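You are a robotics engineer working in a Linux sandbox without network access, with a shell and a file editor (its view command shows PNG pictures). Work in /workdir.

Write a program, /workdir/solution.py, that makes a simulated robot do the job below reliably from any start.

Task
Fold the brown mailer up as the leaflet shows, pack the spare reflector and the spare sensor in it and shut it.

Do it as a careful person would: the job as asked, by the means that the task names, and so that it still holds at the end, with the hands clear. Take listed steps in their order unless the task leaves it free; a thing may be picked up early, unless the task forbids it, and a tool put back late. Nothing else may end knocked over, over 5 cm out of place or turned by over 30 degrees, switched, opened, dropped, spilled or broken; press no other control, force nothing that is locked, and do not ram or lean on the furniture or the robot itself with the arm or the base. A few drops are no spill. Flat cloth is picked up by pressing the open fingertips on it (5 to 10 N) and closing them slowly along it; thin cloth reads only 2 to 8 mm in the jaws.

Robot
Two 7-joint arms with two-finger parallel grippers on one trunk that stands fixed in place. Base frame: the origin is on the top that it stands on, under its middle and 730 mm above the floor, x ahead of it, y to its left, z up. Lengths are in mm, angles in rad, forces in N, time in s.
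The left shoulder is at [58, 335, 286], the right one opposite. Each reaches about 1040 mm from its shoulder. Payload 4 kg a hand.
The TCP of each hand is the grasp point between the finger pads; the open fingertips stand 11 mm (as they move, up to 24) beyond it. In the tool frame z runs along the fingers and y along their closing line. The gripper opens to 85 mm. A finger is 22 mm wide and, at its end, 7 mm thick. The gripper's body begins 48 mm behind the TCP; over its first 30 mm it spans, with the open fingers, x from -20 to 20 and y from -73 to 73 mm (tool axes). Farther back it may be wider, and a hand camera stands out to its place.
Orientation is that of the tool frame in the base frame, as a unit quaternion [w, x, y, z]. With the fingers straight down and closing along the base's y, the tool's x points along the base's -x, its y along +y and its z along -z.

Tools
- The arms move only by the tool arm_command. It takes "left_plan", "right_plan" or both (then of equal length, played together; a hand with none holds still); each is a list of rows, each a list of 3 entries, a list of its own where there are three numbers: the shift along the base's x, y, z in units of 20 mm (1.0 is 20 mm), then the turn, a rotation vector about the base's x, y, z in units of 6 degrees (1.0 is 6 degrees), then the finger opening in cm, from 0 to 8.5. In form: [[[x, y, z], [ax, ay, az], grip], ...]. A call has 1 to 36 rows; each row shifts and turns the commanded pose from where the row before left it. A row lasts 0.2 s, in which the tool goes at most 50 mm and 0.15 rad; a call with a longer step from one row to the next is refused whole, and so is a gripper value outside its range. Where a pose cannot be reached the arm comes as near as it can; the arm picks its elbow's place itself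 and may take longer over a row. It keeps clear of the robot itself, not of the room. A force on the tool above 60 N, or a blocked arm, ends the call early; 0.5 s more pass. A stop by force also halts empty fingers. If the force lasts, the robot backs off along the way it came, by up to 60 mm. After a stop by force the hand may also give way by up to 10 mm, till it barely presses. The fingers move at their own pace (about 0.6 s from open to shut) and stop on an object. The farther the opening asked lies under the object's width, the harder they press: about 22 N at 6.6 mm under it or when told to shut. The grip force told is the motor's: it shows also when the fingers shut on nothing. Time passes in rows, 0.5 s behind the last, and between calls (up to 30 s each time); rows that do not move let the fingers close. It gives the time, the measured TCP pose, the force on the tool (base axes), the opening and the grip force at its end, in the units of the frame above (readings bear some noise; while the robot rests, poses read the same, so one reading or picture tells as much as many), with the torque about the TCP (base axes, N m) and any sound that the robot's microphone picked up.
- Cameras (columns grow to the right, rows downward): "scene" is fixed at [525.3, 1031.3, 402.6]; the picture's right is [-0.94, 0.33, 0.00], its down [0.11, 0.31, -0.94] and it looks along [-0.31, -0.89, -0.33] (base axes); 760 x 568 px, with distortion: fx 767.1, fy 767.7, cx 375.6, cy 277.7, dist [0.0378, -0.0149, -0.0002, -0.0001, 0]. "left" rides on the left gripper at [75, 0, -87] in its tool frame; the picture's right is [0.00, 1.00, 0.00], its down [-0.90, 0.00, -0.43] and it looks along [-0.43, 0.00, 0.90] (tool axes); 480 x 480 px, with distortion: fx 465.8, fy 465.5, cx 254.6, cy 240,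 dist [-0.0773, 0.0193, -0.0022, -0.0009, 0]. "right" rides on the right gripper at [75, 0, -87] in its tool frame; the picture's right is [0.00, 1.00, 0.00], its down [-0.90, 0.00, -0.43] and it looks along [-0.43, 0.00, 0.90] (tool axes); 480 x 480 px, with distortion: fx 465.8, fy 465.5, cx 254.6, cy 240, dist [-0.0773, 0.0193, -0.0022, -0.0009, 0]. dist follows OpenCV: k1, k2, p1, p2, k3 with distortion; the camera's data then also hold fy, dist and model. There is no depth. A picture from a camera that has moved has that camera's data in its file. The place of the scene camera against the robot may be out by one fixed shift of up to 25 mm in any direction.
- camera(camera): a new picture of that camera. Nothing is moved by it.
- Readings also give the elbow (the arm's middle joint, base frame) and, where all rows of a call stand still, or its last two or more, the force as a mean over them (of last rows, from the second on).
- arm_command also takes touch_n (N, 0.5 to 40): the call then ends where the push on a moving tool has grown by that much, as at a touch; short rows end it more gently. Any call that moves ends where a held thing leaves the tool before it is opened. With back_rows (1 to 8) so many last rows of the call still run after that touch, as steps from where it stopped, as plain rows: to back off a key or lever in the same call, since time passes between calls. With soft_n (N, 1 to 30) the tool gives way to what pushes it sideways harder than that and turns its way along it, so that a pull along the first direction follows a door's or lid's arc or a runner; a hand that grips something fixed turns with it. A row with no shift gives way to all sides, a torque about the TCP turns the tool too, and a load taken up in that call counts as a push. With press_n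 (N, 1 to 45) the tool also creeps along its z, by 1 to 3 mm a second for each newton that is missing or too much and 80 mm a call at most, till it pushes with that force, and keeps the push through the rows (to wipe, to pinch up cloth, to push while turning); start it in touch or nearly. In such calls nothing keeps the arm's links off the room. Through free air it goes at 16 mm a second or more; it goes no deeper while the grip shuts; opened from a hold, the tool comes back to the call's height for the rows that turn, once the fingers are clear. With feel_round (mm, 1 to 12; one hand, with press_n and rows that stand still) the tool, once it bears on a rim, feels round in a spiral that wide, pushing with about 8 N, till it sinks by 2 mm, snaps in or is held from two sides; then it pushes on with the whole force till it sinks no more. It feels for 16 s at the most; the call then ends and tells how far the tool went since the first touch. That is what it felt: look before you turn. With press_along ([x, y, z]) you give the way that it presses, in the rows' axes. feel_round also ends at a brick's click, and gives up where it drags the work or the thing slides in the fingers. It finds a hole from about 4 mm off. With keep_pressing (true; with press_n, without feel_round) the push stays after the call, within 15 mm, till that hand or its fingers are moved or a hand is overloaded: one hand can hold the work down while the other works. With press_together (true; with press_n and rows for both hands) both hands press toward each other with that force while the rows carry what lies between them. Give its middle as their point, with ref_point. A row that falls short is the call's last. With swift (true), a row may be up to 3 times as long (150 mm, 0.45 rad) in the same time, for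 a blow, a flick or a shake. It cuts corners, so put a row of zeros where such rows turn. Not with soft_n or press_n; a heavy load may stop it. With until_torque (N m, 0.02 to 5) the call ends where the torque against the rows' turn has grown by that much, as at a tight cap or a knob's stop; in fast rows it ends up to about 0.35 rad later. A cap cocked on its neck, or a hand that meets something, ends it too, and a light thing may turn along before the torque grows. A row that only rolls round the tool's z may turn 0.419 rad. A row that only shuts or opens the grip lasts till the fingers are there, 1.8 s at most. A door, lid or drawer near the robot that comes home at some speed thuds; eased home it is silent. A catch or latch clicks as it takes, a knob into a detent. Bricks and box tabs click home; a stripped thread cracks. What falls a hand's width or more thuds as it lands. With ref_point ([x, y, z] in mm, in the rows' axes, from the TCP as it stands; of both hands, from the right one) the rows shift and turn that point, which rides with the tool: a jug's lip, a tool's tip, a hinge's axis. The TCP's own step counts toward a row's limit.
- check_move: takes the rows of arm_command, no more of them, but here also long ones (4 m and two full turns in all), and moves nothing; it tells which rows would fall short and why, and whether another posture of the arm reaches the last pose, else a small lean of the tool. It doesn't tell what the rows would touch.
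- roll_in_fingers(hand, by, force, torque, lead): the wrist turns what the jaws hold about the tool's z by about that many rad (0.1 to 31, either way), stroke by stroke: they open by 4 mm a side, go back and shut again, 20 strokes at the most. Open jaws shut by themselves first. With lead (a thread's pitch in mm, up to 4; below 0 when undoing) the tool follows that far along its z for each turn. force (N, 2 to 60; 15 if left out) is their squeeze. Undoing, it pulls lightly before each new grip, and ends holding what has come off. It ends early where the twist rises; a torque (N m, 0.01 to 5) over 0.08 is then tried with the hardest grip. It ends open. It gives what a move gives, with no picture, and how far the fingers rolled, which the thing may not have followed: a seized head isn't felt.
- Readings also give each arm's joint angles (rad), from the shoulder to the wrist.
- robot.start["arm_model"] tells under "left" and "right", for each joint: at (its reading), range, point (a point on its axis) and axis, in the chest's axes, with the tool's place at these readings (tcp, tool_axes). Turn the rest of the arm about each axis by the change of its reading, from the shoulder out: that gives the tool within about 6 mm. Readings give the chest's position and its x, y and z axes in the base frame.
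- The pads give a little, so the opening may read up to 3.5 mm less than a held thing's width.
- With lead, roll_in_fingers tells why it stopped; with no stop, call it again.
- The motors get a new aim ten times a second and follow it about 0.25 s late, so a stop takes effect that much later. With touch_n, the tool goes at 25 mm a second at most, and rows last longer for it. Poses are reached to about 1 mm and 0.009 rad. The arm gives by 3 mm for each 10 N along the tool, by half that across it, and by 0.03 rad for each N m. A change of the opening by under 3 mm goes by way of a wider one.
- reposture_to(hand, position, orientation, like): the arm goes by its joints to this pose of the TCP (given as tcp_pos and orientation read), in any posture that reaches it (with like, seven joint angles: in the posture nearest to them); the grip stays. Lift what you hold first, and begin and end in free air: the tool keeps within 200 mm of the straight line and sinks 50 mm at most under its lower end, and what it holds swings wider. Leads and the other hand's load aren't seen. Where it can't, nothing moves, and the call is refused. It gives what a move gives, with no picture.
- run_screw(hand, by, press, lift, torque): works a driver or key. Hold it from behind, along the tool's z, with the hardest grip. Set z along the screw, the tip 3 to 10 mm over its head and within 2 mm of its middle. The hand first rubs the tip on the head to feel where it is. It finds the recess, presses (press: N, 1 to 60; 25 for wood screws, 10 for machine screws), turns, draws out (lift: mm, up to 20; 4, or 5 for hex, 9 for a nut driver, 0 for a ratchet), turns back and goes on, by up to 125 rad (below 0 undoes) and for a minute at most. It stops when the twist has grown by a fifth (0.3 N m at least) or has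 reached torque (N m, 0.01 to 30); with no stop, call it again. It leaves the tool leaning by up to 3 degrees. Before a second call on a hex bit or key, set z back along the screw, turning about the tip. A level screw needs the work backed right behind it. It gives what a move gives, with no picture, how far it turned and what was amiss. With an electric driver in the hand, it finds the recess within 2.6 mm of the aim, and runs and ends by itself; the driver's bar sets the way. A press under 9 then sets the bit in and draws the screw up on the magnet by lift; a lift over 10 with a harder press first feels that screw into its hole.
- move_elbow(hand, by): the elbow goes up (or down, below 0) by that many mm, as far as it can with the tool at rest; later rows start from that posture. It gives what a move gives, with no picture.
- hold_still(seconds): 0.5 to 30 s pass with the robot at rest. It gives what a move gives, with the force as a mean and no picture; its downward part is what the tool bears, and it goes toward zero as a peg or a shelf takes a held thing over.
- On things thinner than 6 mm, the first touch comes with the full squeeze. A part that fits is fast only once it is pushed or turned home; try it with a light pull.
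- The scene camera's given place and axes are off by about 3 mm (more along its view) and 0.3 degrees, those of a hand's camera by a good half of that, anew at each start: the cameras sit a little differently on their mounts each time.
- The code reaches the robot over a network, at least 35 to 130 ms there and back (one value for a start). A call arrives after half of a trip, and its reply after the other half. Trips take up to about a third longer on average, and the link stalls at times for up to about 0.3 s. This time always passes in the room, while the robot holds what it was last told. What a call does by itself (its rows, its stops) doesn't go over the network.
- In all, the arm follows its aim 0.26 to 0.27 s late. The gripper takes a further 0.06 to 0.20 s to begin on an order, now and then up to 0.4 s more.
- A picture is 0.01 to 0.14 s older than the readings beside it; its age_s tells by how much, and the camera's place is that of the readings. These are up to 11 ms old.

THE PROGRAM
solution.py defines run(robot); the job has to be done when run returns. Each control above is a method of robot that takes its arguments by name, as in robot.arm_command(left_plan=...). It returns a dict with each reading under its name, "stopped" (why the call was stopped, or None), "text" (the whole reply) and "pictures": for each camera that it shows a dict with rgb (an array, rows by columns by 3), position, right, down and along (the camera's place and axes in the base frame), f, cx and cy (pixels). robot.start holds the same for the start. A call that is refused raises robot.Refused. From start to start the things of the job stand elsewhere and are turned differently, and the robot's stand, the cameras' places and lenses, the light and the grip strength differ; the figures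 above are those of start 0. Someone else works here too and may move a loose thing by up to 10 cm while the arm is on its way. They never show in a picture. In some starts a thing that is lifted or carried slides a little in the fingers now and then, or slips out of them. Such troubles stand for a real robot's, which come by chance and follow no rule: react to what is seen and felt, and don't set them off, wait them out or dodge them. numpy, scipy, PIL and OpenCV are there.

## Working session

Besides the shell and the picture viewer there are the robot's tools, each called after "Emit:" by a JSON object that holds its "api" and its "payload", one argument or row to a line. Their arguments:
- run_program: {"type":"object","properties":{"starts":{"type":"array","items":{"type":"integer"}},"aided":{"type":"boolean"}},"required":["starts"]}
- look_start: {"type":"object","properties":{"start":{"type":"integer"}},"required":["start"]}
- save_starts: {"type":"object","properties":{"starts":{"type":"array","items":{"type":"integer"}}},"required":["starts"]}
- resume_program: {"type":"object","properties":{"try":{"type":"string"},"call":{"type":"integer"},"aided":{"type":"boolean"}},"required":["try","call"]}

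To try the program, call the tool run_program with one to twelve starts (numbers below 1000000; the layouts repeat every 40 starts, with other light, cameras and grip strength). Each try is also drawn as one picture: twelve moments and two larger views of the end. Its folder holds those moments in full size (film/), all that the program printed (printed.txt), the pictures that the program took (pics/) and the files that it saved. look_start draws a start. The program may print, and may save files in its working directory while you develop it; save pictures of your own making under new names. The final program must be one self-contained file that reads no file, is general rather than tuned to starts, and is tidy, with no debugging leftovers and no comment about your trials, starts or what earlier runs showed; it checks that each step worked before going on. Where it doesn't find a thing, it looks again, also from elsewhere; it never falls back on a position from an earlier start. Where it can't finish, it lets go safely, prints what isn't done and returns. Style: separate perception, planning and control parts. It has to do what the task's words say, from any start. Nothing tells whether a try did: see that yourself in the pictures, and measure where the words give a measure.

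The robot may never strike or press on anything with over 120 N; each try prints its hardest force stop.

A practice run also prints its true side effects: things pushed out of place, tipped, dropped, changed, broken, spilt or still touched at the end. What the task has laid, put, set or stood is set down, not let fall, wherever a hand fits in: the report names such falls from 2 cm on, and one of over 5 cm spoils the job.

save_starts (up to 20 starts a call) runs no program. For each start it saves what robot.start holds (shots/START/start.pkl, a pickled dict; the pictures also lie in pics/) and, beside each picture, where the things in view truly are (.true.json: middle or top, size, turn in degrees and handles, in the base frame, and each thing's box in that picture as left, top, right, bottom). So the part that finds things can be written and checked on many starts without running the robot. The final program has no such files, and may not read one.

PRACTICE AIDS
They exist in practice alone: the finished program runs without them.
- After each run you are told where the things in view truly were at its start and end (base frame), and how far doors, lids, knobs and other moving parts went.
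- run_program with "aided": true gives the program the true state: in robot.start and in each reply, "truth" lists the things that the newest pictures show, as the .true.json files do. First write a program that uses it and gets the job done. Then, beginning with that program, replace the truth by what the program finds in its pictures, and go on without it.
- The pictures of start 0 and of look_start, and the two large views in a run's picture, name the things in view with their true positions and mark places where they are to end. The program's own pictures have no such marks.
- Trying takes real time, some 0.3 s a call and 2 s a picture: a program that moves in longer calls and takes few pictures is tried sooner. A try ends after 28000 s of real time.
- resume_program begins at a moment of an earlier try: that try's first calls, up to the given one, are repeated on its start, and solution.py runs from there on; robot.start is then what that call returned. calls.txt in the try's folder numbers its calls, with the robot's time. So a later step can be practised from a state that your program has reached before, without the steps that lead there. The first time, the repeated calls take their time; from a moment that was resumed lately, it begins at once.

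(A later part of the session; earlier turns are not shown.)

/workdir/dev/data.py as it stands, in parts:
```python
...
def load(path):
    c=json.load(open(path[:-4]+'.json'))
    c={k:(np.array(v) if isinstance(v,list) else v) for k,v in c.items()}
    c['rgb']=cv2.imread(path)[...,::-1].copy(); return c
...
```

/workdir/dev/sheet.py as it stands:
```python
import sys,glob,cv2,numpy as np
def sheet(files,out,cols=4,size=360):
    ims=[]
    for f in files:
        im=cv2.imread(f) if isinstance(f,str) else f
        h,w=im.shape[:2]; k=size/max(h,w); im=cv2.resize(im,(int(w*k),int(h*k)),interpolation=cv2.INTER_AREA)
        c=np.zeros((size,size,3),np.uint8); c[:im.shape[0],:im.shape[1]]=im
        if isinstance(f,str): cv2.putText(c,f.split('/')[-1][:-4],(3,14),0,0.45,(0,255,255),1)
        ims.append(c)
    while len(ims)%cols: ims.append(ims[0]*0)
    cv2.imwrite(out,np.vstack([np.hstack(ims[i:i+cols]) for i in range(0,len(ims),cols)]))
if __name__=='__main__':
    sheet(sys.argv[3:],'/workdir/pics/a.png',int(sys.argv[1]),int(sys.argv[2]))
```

```bash
cd /workdir && python3 dev/sheet.py 3 500 runs/067_start3/pics/000_scene.png runs/067_start3/pics/000_left.png runs/067_start3/pics/000_right.png runs/068_start9/pics/000_scene.png runs/068_start9/pics/000_left.png runs/068_start9/pics/000_right.png; cp pics/a.png pics/b.png; python3 dev/sheet.py 6 260 runs/040_start3/pics/0{04,05,08,09,11,12}_*.png runs/040_start9/pics/0{04,05,08,09,11,12}_*.png
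```

```text
(no output)
```

View /workdir/pics/b.png

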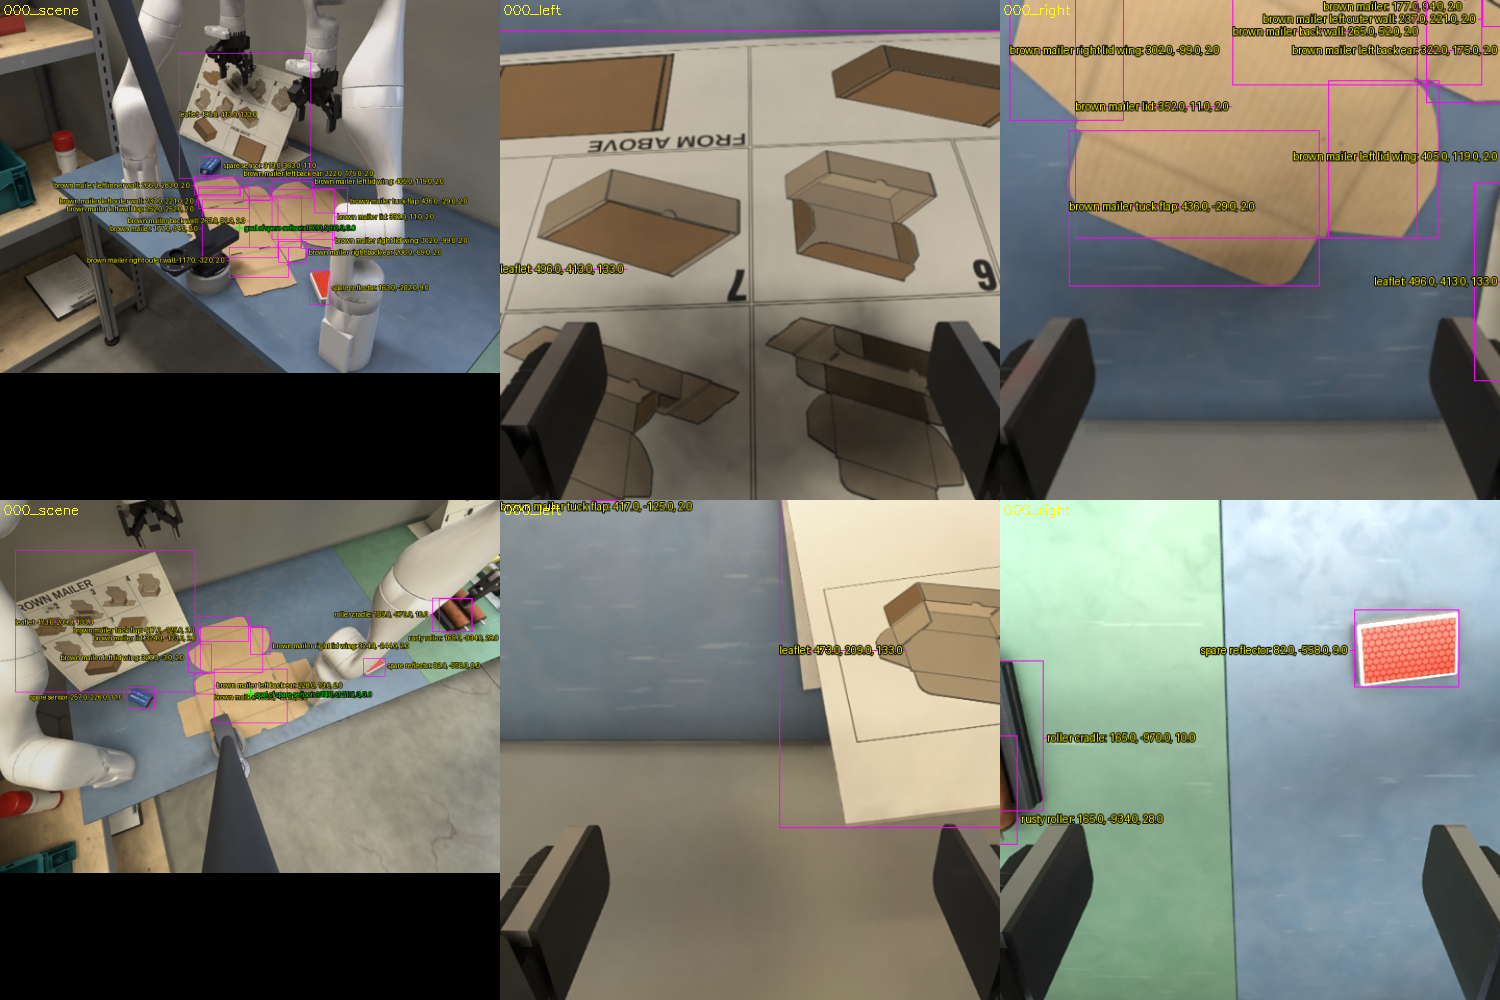

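View /workdir/pics/a.png

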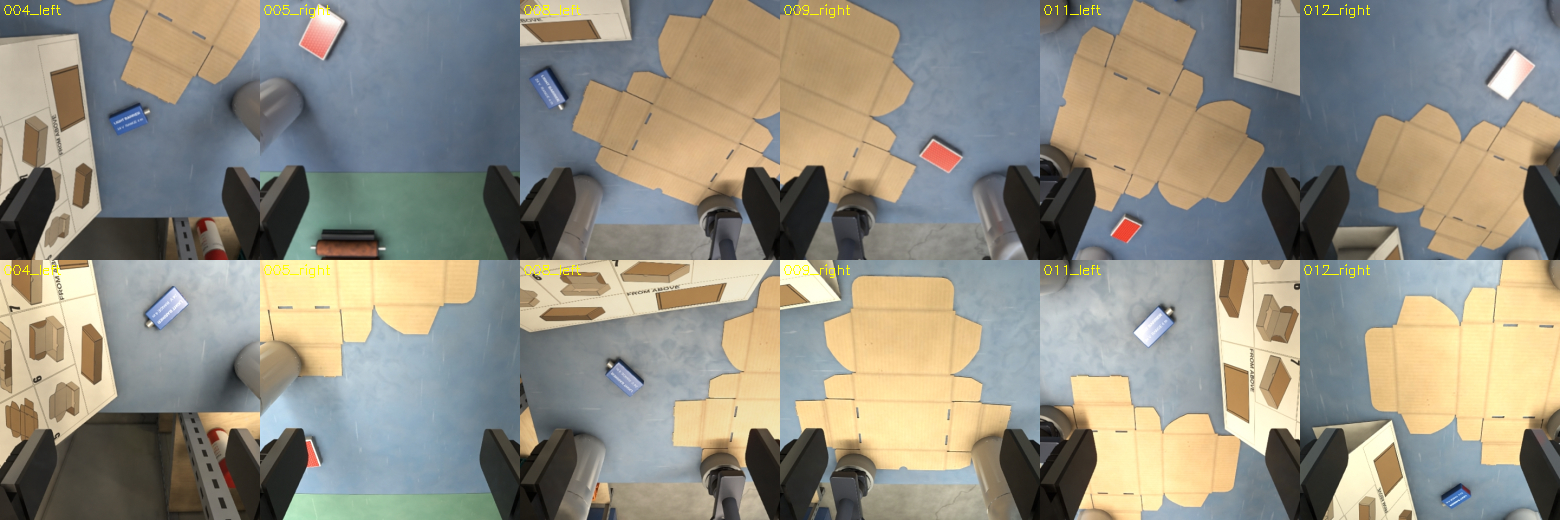

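```bash
cd /workdir && cat dev/dry.py; cat dev/fake.py | head -90; python3 - <<'EOF'
import json,glob
for s in (3,9):
    seen={}
    for f in glob.glob(f'/workdir/shots/{s}/pics/*.true.json'):
        for t in json.load(open(f)):
            if 'mailer' not in t['name'] or t['name']=='brown mailer': seen[t['name']]={k:v for k,v in t.items() if k not in('box','name')}
    for k,v in seen.items(): print(s,k,v)
EOF
```

```text
"""dry run of solution.py without perception: reach, joint limits, hand-hand distance"""
import sys; sys.path.insert(0,'/workdir/dev')
from fake import Fake
from lay import truth
from data import true_values
import numpy as np
for n in map(int,sys.argv[1:]):
    G={}; exec(compile(open('/workdir/solution.py').read(),'sol','exec'),G); T=truth(n); print('start',n)
    f=Fake(n,(280,0,90)); f.check_move=lambda **k:dict(text='ok'); f.truth=f.start['truth']=[]
    def survey(s):
        s.overview(); s.mailer=G['Mailer'](true_values(T)); P=G['BENCH'].points; s.bench=(P[...,0]<(640 if n in(3,9) else 350))&(P[...,0]>-60)
        s.items={k:G['Item'](k,T['spare '+k]['centre'],T['spare '+k]['yaw']) for k in G['Item'].SIZES if 'spare '+k in T}
    def glance(s,sides,doubts=None,shift=0): s.mailer=s.mailer.changed(doubts or {})
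    G['Surveyor'].survey=survey; G['Worker'].glance=glance; G['Eyes'].view=lambda s,h:None
    G['fit_outline']=lambda v,it,*a:(1,it); G['judge_item']=lambda *a:(1,1)
    def req(c,t):
        if not c and not any(w in t for w in('missed','bear','click')): print('   req',t)
    G['require']=req
    op=G['Arms'].opening; G['Arms'].opening=lambda s,h:op(s,h)+(8 if op(s,h) in(43,33) else 0)
    ac=f.arm_command
    def arm(**k):
        import io,contextlib
        o=io.StringIO()
        with contextlib.redirect_stdout(o): r=ac(**k)
        for h in('left_plan','right_plan'):
            for row in k.get(h,[]): assert np.linalg.norm(row[0])<=2.5 and np.linalg.norm(row[1])*6<=8.59 and 0<=row[2]<=8.5,row
        f.rows+=len(k.get('left_plan') or k.get('right_plan'))+3
        if o.getvalue():
            fr=sys._getframe(1)
            while fr.f_code.co_name in("move","follow","both","travel","look","go","feel"): fr=fr.f_back
            print(fr.f_code.co_name,fr.f_lineno,o.getvalue().strip())
        return r
    f.arm_command=arm; f.rows=0
    G['run'](f); print('calls',f.n,'time',f.rows*.2)
"""dry run: python dev/fake.py prog.py [start]  -> reach, joint limits, hand-hand distance"""
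import sys,pickle,json; sys.path.insert(0,'/workdir/dev')
from model import *
import model
class Fake:
    class Refused(Exception): pass
    def __init__(s,n,box):
        s.start=pickle.load(open(f'/workdir/shots/{n}/start.pkl','rb')); s.start['left_elbow']=s.start['right_elbow']=[60,0,600]; s.st=dict(s.start); s.n=0
        s.q={h:A(s.start[h+'_joint angles']) for h in('left','right')}
        s.p={h:(A(s.start[h+'_tcp_pos']),q2R(s.start[h+'_orientation']),85) for h in s.q}
        s.truth=[dict(name='brown mailer',centre=[box[0],box[1],2],yaw=box[2],tilt=0)]+[dict(name='brown mailer '+k,now=90) for k in SH]; s.start['truth']=s.truth
    def camera(s,camera): s.n+=1; return dict(truth=s.truth,pictures={camera:None},stopped=None,text='')
    def reposture_to(s,hand,position,orientation,like):
        s.p[hand]=(A(position,float),q2R(orientation),s.p[hand][2]); s.q[hand]=A(like); s.st.update({hand+'_tcp_pos':position,hand+'_orientation':orientation,hand+'_joint angles':like}); return dict(s.st)
    def hold_still(s,**k): return s.st
    def arm_command(s,**k):
        s.n+=1; P={h:k[h+'_plan'] for h in s.q if h+'_plan' in k}; bad={}; hh=1e9
        for i in range(len(next(iter(P.values())))):
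            for h,rows in P.items():
                d,t,g=rows[i]; p,R,_=s.p[h]; p=p+A(d)*20; R=rv(rad(A(t)*6))@R; s.p[h]=(p,R,g*10)
                s.q[h],e=ik(h,p,R,s.q[h]); w=wrist(h,p,R)
                if e>1: bad[h+' ik']=max(bad.get(h+' ik',0),round(e))
                if w<252: bad[h+' wrist']=min(bad.get(h+' wrist',999),round(w))
                if abs(s.q[h][6])>2.85: bad[h+' j7']=round(s.q[h][6],2)
                if abs(s.q[h][5])>1.95: bad[h+' j6']=round(s.q[h][5],2)
            if np.linalg.norm(s.p['left'][0]-s.p['right'][0])<300 and i%2==0: hh=min(hh,handhand(s.p['left'],s.p['right']))
        if hh<35: bad['hh']=round(hh)
        if bad: print('   !!',s.n,bad,{h:s.p[h][0] for h in P})
        for h,(p,R,g) in s.p.items(): s.st.update({h+'_tcp_pos':list(p),h+'_orientation':R2q(R),h+'_opening':g,h+'_joint angles':list(s.q[h]),h+'_contact_force':[0,0,30],h+'_elbow':[60,0,600]})
        s.st.update(stopped=None,text='',truth=s.truth); return dict(s.st)
if __name__=='__main__':
    G={}; exec(open(sys.argv[1]).read(),G); pr=print
    G['print']=lambda *a,**k:None
    f=Fake(int(sys.argv[2]) if len(sys.argv)>2 else 14,(280,0,90)); G['run'](f); print('calls',f.n)Traceback (most recent call last):
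  File "<stdin>", line 6, in <module>
TypeError: string indices must be integers, not 'str'
```

```bash
cd /workdir && ls && wc -l src/* && ls keep runs | tail -30
```

```text
L.sh
dev
keep
log.txt
mk.py
mk.sh
pics
runs
shots
solution.py
src
start0
tab.py
  142 src/a_head.py
   91 src/a_model.py
   83 src/b_items.py
  285 src/b_see.py
  169 src/c_control.py
  298 src/c_plan.py
   60 src/dbg.py
  630 src/e_job.py
 1758 total
056_start19
056_start21
056_start23
056_start24
056_start25
056_start4
056_start8
057_start27
057_start28
057_start29
057_start30
057_start31
057_start33
057_start35
057_start36
057_start37
057_start39
058_start29
059_start14
059_start29
060_start10
060_start14
061_start14
062_start14
063_start14
064_start14
065_start14
066_start14
067_start3
068_start9
```

```bash
cd /workdir && cat src/a_head.py src/a_model.py src/dbg.py
```

```text
"""Fold the flat brown mailer, pack the reflector and the sensor in it and shut it.

Parts: geometry (hand and mailer models), perception, control, planning, and the job's steps.
Lengths are in mm and angles in degrees. The mailer's own frame has u along its front wall,
v from the front wall toward the lid and z up; side +1 is the side of +u.
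"""
from contextlib import suppress
from itertools import islice, product

import cv2
import numpy as np
from scipy.spatial.transform import Rotation

# ------------------------------------------------------------------------------------------
# Geometry
# ------------------------------------------------------------------------------------------

X, Y, UP = np.eye(3)
HANDS = ("left", "right")
HAND = {1: "left", -1: "right"}
SIDE = {"left": 1, "right": -1}
SHOULDER = {"left": np.array([60., 330., 286.]), "right": np.array([60., -330., 286.])}
UPPER_ARM, FOREARM, WRIST_BACK = 420.8, 314.4, 309.5
NEAREST, FARTHEST, MOST_BEND = 264, 715, 110
OPEN = 85


def vec(*values):
    return np.array(values, float)


def unit(a):
    return a / np.linalg.norm(a)


def sin(angle):
    return np.sin(np.radians(angle))


def cos(angle):
    return np.cos(np.radians(angle))


def wrap(angle):
    return (angle + 180) % 360 - 180


def bearing(a):
    return np.degrees(np.arctan2(a[1], a[0]))


def heading(angle):
    return vec(cos(angle), sin(angle), 0)


def turn(axis, angle=1.0):
    """The rotation by |axis| * angle degrees about axis."""
    return cv2.Rodrigues(np.radians(angle) * np.asarray(axis, float))[0]


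def turn_vector(rotation):
    return np.degrees(Rotation.from_matrix(rotation).as_rotvec())


def tool_frame(z, x):
    z = unit(z)
    x = unit(x - z * (x @ z))
    return np.column_stack([x, np.cross(z, x), z])


def tool(azimuth, forward=0.0, left=0.0):
    """Fingers down, the camera's side toward azimuth, the wrist leaning toward +x and +y."""
    return turn(vec(-left, forward, 0)) @ tool_frame(-UP, heading(azimuth))


def tool_angles(rotation):
    """The azimuth and the lean (a turn vector) of a tool frame."""
    axis = np.cross(-UP, rotation[:, 2])
    size = np.linalg.norm(axis)
    lean = axis * np.degrees(np.arctan2(size, -rotation[2, 2])) / max(size, 1e-9)
    return bearing(turn(-lean) @ rotation[:, 0]), lean


def wrist_from_shoulder(hand, position, rotation):
    return position - WRIST_BACK * rotation[:, 2] - SHOULDER[hand]


def wrist_bend(hand, position, rotation):
    """The angle between the forearm and the fingers, with the elbow up."""
    wrist = wrist_from_shoulder(hand, position, rotation)
    reach = np.linalg.norm(wrist)
    along = np.clip((reach ** 2 + FOREARM ** 2 - UPPER_ARM ** 2) / (2 * reach * FOREARM), -1, 1)
    ahead, _, up = tool_frame(wrist, UP).T[[2, 1, 0]]
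    return np.degrees(np.arccos((along * ahead - np.sqrt(1 - along ** 2) * up) @ rotation[:, 2]))


def tip_length(opening):
    """How far the fingertips stand beyond the TCP."""
    return np.sqrt(57.5 ** 2 - (opening / 2 - 5.5) ** 2) - 33


def tip_corners(opening, fingers=(1, -1)):
    """Corners of the fingertips in tool axes, from the point midway between the tips."""
    profile = ((10.5, 0.5, 0), (10.5, 6.5, 0), (11, 0, -1), (11, 7, -1), (8, 13, -6.5))
    return np.array([(k * x, f * (opening / 2 + y), z) for f in fingers for k in (1, -1) for x, y, z in profile])


def finger_parts(opening):
    """Convex bodies, in tool axes, that cover the two fingers and their links."""
    half, tip = opening / 2, tip_length(opening)
    pad = ((11, half, tip), (11, half + 8, tip), (8, half + 14, tip - 6), (11, half, tip - 40), (13, half + 21, tip - 40))
    links = ((18, half - 2, tip - 40), (16, half + 24, tip - 38), (16, half + 40, tip - 52), (20, 8, -55), (20, 70, -55))
    return [np.array([(k * x, finger * y, z) for k in (1, -1) for x, y, z in part])
            for finger in (1, -1) for part in (pad, links)]


def tips_at(point, rotation, opening):
    """The waypoint that has the point midway between the fingertips."""
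    return point - rotation[:, 2] * tip_length(opening), rotation, opening


def tips_against(point, direction, rotation, opening=0):
    """The waypoint at which the fingertips, coming along direction, just touch the plane through point."""
    lead = (tip_corners(opening) @ rotation.T @ direction).max()
    return tips_at(point - lead * direction, rotation, opening)


def tips_on(point, rotation, opening=0):
    return tips_against(point, -UP, rotation, opening)


def with_grip(waypoint, opening):
    return waypoint[0], waypoint[1], opening


def shifted(waypoint, shift):
    return waypoint[0] + shift, waypoint[1], waypoint[2]


def drawn_back(waypoint, distance):
    return shifted(waypoint, -distance * waypoint[1][:, 2])


def mirrored(half):
    return half + [(-u, v) for u, v in half[::-1]]


def blank_panels():
    """For each panel: its parent, a point and the axis of its crease, and its outline on the flat blank."""
    panels = {
        "base": (None, (0, 0), (1, 0), mirrored([(108, -66.5), (108, 66.5)])),
        "front": ("base", (0, -66.5), (-1, 0), mirrored([(105.5, -129.5), (105.5, -66.5)])),
        "back": ("base", (0, 66.5), (1, 0), mirrored([(105.5, 66.5), (105.5, 129.5)])),
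        "lid": ("back", (0, 129.5), (1, 0), mirrored([(97.5, 129.5), (97.5, 259.5)])),
        "tuck": ("lid", (0, 259.5), (1, 0), mirrored([(92.5, 259.5), (92.5, 298), (87, 310), (75, 315.5)])),
    }
    ear = [(104.5, 69.5), (163, 69.5), (167, 73.5), (167, 111.5), (142, 125), (104.5, 127.5)]
    wing = [(96.5, 131), (104, 132.5), (116, 138.5), (126, 148.5), (138, 165.5), (151, 186), (151, 233), (96.5, 252.5)]
    for side in (1, -1):
        for name, parent, crease, outline in (
                ("back ear", "back", 104.5, ear),
                ("front ear", "front", 104.5, [(u, -v) for u, v in ear[::-1]]),
                ("outer", "base", 108, [(108, -66.5), (114, -68), (171, -68), (171, 68), (114, 68), (108, 66.5)]),
                ("top", ("outer", side), 171, [(171, -64), (178, -64), (178, 64), (171, 64)]),
                ("inner", ("top", side), 178, [(178, -64), (239, -61), (239, 61), (178, 64)]),
                ("wing", "lid", 96.5, wing)):
            panels[name, side] = parent, (side * crease, 0), (0, -side), [(side * u, v) for u, v in outline][::side]
    return {name: (parent, vec(*point, CARD / 2), vec(*axis, 0), np.array([(u, v, CARD / 2) for u, v in outline]))
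            for name, (parent, point, axis, outline) in panels.items()}


CARD = 3.0
PANELS = blank_panels()


class Mailer:
    """Where the mailer's base lies ("x", "y", "yaw"), and by how much each panel is folded."""

    def __init__(self, values):
        self.values = {**dict.fromkeys(list(PANELS)[1:], 0.0), **values}
        self.origin = vec(self["x"], self["y"], 0)
        self.frame = turn(UP, self["yaw"])
        self.u, self.v = self.frame[:, 0], self.frame[:, 1]

    def __getitem__(self, name):
        return self.values[name]

    def changed(self, values):
        return Mailer({**self.values, **values})

    def point(self, u, v, z):
        return self.origin + self.frame @ vec(u, v, z)

    def tool(self, azimuth, forward=0.0, left=0.0):
        """A tool frame as tool() gives it, with the front wall's side taken for +x."""
        return turn(UP, self["yaw"] - 90) @ tool(azimuth, forward, left)

    def placements(self):
        """For each panel, the rotation and shift that take it from the flat blank to its place."""
        placed = {"base": (self.frame, self.origin)}
        for name, (parent, point, axis, _) in list(PANELS.items())[1:]:
            rotation, shift = placed[parent]
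            fold = turn(axis, self[name])
            placed[name] = rotation @ fold, shift + rotation @ (point - fold @ point)
        return placed

    def outlines(self):
        return {name: PANELS[name][3] @ rotation.T + shift for name, (rotation, shift) in self.placements().items()}

    def slabs(self):
        """For each panel, the corners of its lower face and then those of its upper face."""
        return {name: np.vstack([PANELS[name][3] + k * CARD / 2 * UP for k in (-1, 1)]) @ rotation.T + shift
                for name, (rotation, shift) in self.placements().items()}

    def inside(self):
        """The corners of the space that the packed items take."""
        return np.array([self.point(*corner) for corner in product((-85, 85), (-45, 55), (0, 25))])


class Item:
    """A spare part: a block of that size whose middle stands over centre, its length along yaw."""

    SIZES = {"reflector": (80, 51, 17), "sensor": (68, 41, 21)}

    def __init__(self, name, centre, yaw):
        self.name, self.centre, self.yaw = name, vec(centre[0], centre[1], 0), yaw
        self.length, self.width, self.height = self.SIZES[name]

    def outline(self, margin=0.0, height=0.0):
        along = heading(self.yaw) * (self.length / 2 + margin)
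        across = heading(self.yaw + 90) * (self.width / 2 + margin)
        return self.centre + height * UP + np.array([along + across, across - along, -along - across, along - across])


import sys, pickle, json, time
np.set_printoptions(precision=1, suppress=True, linewidth=200)
LOG=open('log.txt','w'); TRUTH={}; SEEN=[]; DBG_FIT=[]; NCALL=[-1]; NSHOT=[0]; CHEAT=False; RESUME=None; STOP=None
TN={'front':'front wall','back':'back wall','lid':'lid','tuck':'tuck flap'}; SHORT={'front':'F','back':'B','lid':'Lid','tuck':'T'}
for _s,_n in((1,'right'),(-1,'left')):
    for _a,_b,_c in(('front ear','front ear','fe'),('back ear','back ear','be'),('outer','outer wall','O'),('top','wall top','T'),('inner','inner wall','I'),('wing','lid wing','W')): TN[_a,_s]=_n+' '+_b; SHORT[_a,_s]=_n[0]+_c
def dbg(*a): print(*a,file=LOG,flush=True)
def dbg_caller():
    f=sys._getframe(1)
    while f.f_code.co_name in('move','follow','both','travel','go','feel','picture','view','glance','look','dbg_move','dbg_note','dbg_seen','dbg_track','dbg_item','<dictcomp>','<listcomp>','<lambda>'): f=f.f_back
    return f"{f.f_code.co_name}:{f.f_lineno}"
LASTR={}
def dbg_note(r,camera=None):
    NCALL[0]+=1; LASTR.update({k:v for k,v in r.items() if k.endswith('_opening')})
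    SEEN[:]=[t['name'] for t in r.get('truth',[])]
    for t in r.get('truth',[]): TRUTH[t['name']]=t
    if camera:
        NSHOT[0]+=1
        with open('shots.jsonl','a') as f: print(json.dumps(dict(camera=camera,at=dbg_caller(),truth=TRUTH,seen=SEEN,call=NCALL[0],opening=LASTR[camera+'_opening'])),file=f)
def dbg_true():
    t=TRUTH['brown mailer']; v=dict(x=t['centre'][0],y=t['centre'][1],yaw=t['yaw'])
    v.update({k:TRUTH['brown mailer '+n]['now'] for k,n in TN.items() if 'brown mailer '+n in TRUTH}); return v
LAST={}
def dbg_state():
    if 'brown mailer' not in TRUTH: return ''
    t=TRUTH['brown mailer']; v=dbg_true(); o=''
    for k in v:
        if abs(v[k]-LAST.get(k,0))>1.5: o+=f" {SHORT.get(k,k)}={v[k]:.0f}"; LAST[k]=v[k]
    return o+(f" tilt{t['tilt']}" if t['tilt'] else '')
def dbg_move(s,filled):
    f=lambda v:','.join(f'{x:.0f}' for x in v); o=f"#{NCALL[0]} {dbg_caller()}"
    for h in filled:
        p,R=s.pose(h); j=s.reply[h+'_joint angles'][6]; e=p-filled[h][-1][0]; F=s.force(h)
        o+=f" {h[0]} {f(p)}"+(f" e{f(e)}" if abs(e).max()>2.5 else '')+(f" F{f(F)}" if abs(F).max()>2 else '')+f" g{s.opening(h):.0f}"+(f" j7={j}" if abs(j)>2.95 else '')+(f" EL{f(s.reply[h+'_elbow'])}" if abs(s.reply[h+'_elbow'][1])>370 else '')+(f" sw{s.swing(h):.0f}" if abs(s.swing(h))>45 else '')
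    dbg(o.replace('-0,','0,').replace('-0 ','0 '),'|'+dbg_state(),s.reply['stopped'] or '',*[l[:200] for l in s.reply['text'].split('\n') if 'reach' in l or 'heard' in l])
def dbg_track(mailer,doubts,shift,n,eyes):
    with open('tracks.pkl','ab') as f: pickle.dump(dict(values=mailer.values,doubts=doubts,shift=shift,shots=list(range(NSHOT[0]-n,NSHOT[0])),mounts=eyes.mounts,gains=eyes.gains,at=dbg_caller()),f)
def dbg_seen(m,mis,doubts):
    o=f"SEEN#{NCALL[0]} {dbg_caller()} mis={mis:.3f} {m['x']:.1f},{m['y']:.1f},{m['yaw']:.1f} "+' '.join(f"{SHORT[k]}={m[k]:.0f}" for k in doubts or ())
    if 'brown mailer' in TRUTH:
        v=dbg_true(); bad={k:v[k] for k in v if abs(wrap(v[k]-m[k]))>(1.6 if k in WORK_PLACE else 6)}
        if bad: o+=' OFF '+' '.join(f"{SHORT.get(k,k)}:{m[k]:.0f}/{v[k]:.0f}" for k in bad)
        if CHEAT: m=m.changed({k:x for k,x in bad.items() if abs(wrap(x-m[k]))>(2.5 if k in WORK_PLACE else 8)})
    dbg(o); return m
def dbg_item(it,*scores):
    o=f"ITEM#{NCALL[0]} {dbg_caller()} {it.name} {it.centre[:2]} {it.yaw:.0f} {[round(float(x),2) for x in scores]}"
    t=TRUTH.get('spare '+it.name)
    if t: o+=f" err {it.centre[:2]-vec(*t['centre'][:2])+(6.5*heading(t['yaw'])[:2] if it.name=='sensor' else 0)} {wrap(2*(it.yaw-t['yaw']))/2:.0f} z{t['centre'][2]} t{t['tilt']}"
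    dbg(o)
def dbg_step(job,i,what):
    if RESUME:
        S=pickle.loads(RESUME)
        if i==0:
            job.mailer=Mailer(S['mailer']); job.items={n:Item(n,*x) for n,x in S['items'].items()}; job.bench=np.unpackbits(S['bench'],count=BENCH.points[...,0].size).reshape(BENCH.points.shape[:2])>0
            job.eyes.mounts,job.eyes.gains=S['eyes']; job.arms.aim,job.arms.grip=S['arms']; job.work=Mailer(S['work']); NCALL[0]=S['call']
        if i<S['step']: return True
    if STOP and i>=STOP: return True
    dbg(f"STEP {i} {what} call={NCALL[0]} clock={job.arms.reply.get('clock',0):.0f}")
    if job.mailer: pickle.dump(dict(step=i,call=NCALL[0],mailer=job.mailer.values,work=job.work.values,items={n:(t.centre,t.yaw) for n,t in job.items.items()},bench=np.packbits(job.bench),eyes=(job.eyes.mounts,job.eyes.gains),arms=(job.arms.aim,job.arms.grip)),open(f'step{i}.pkl','wb'))
```

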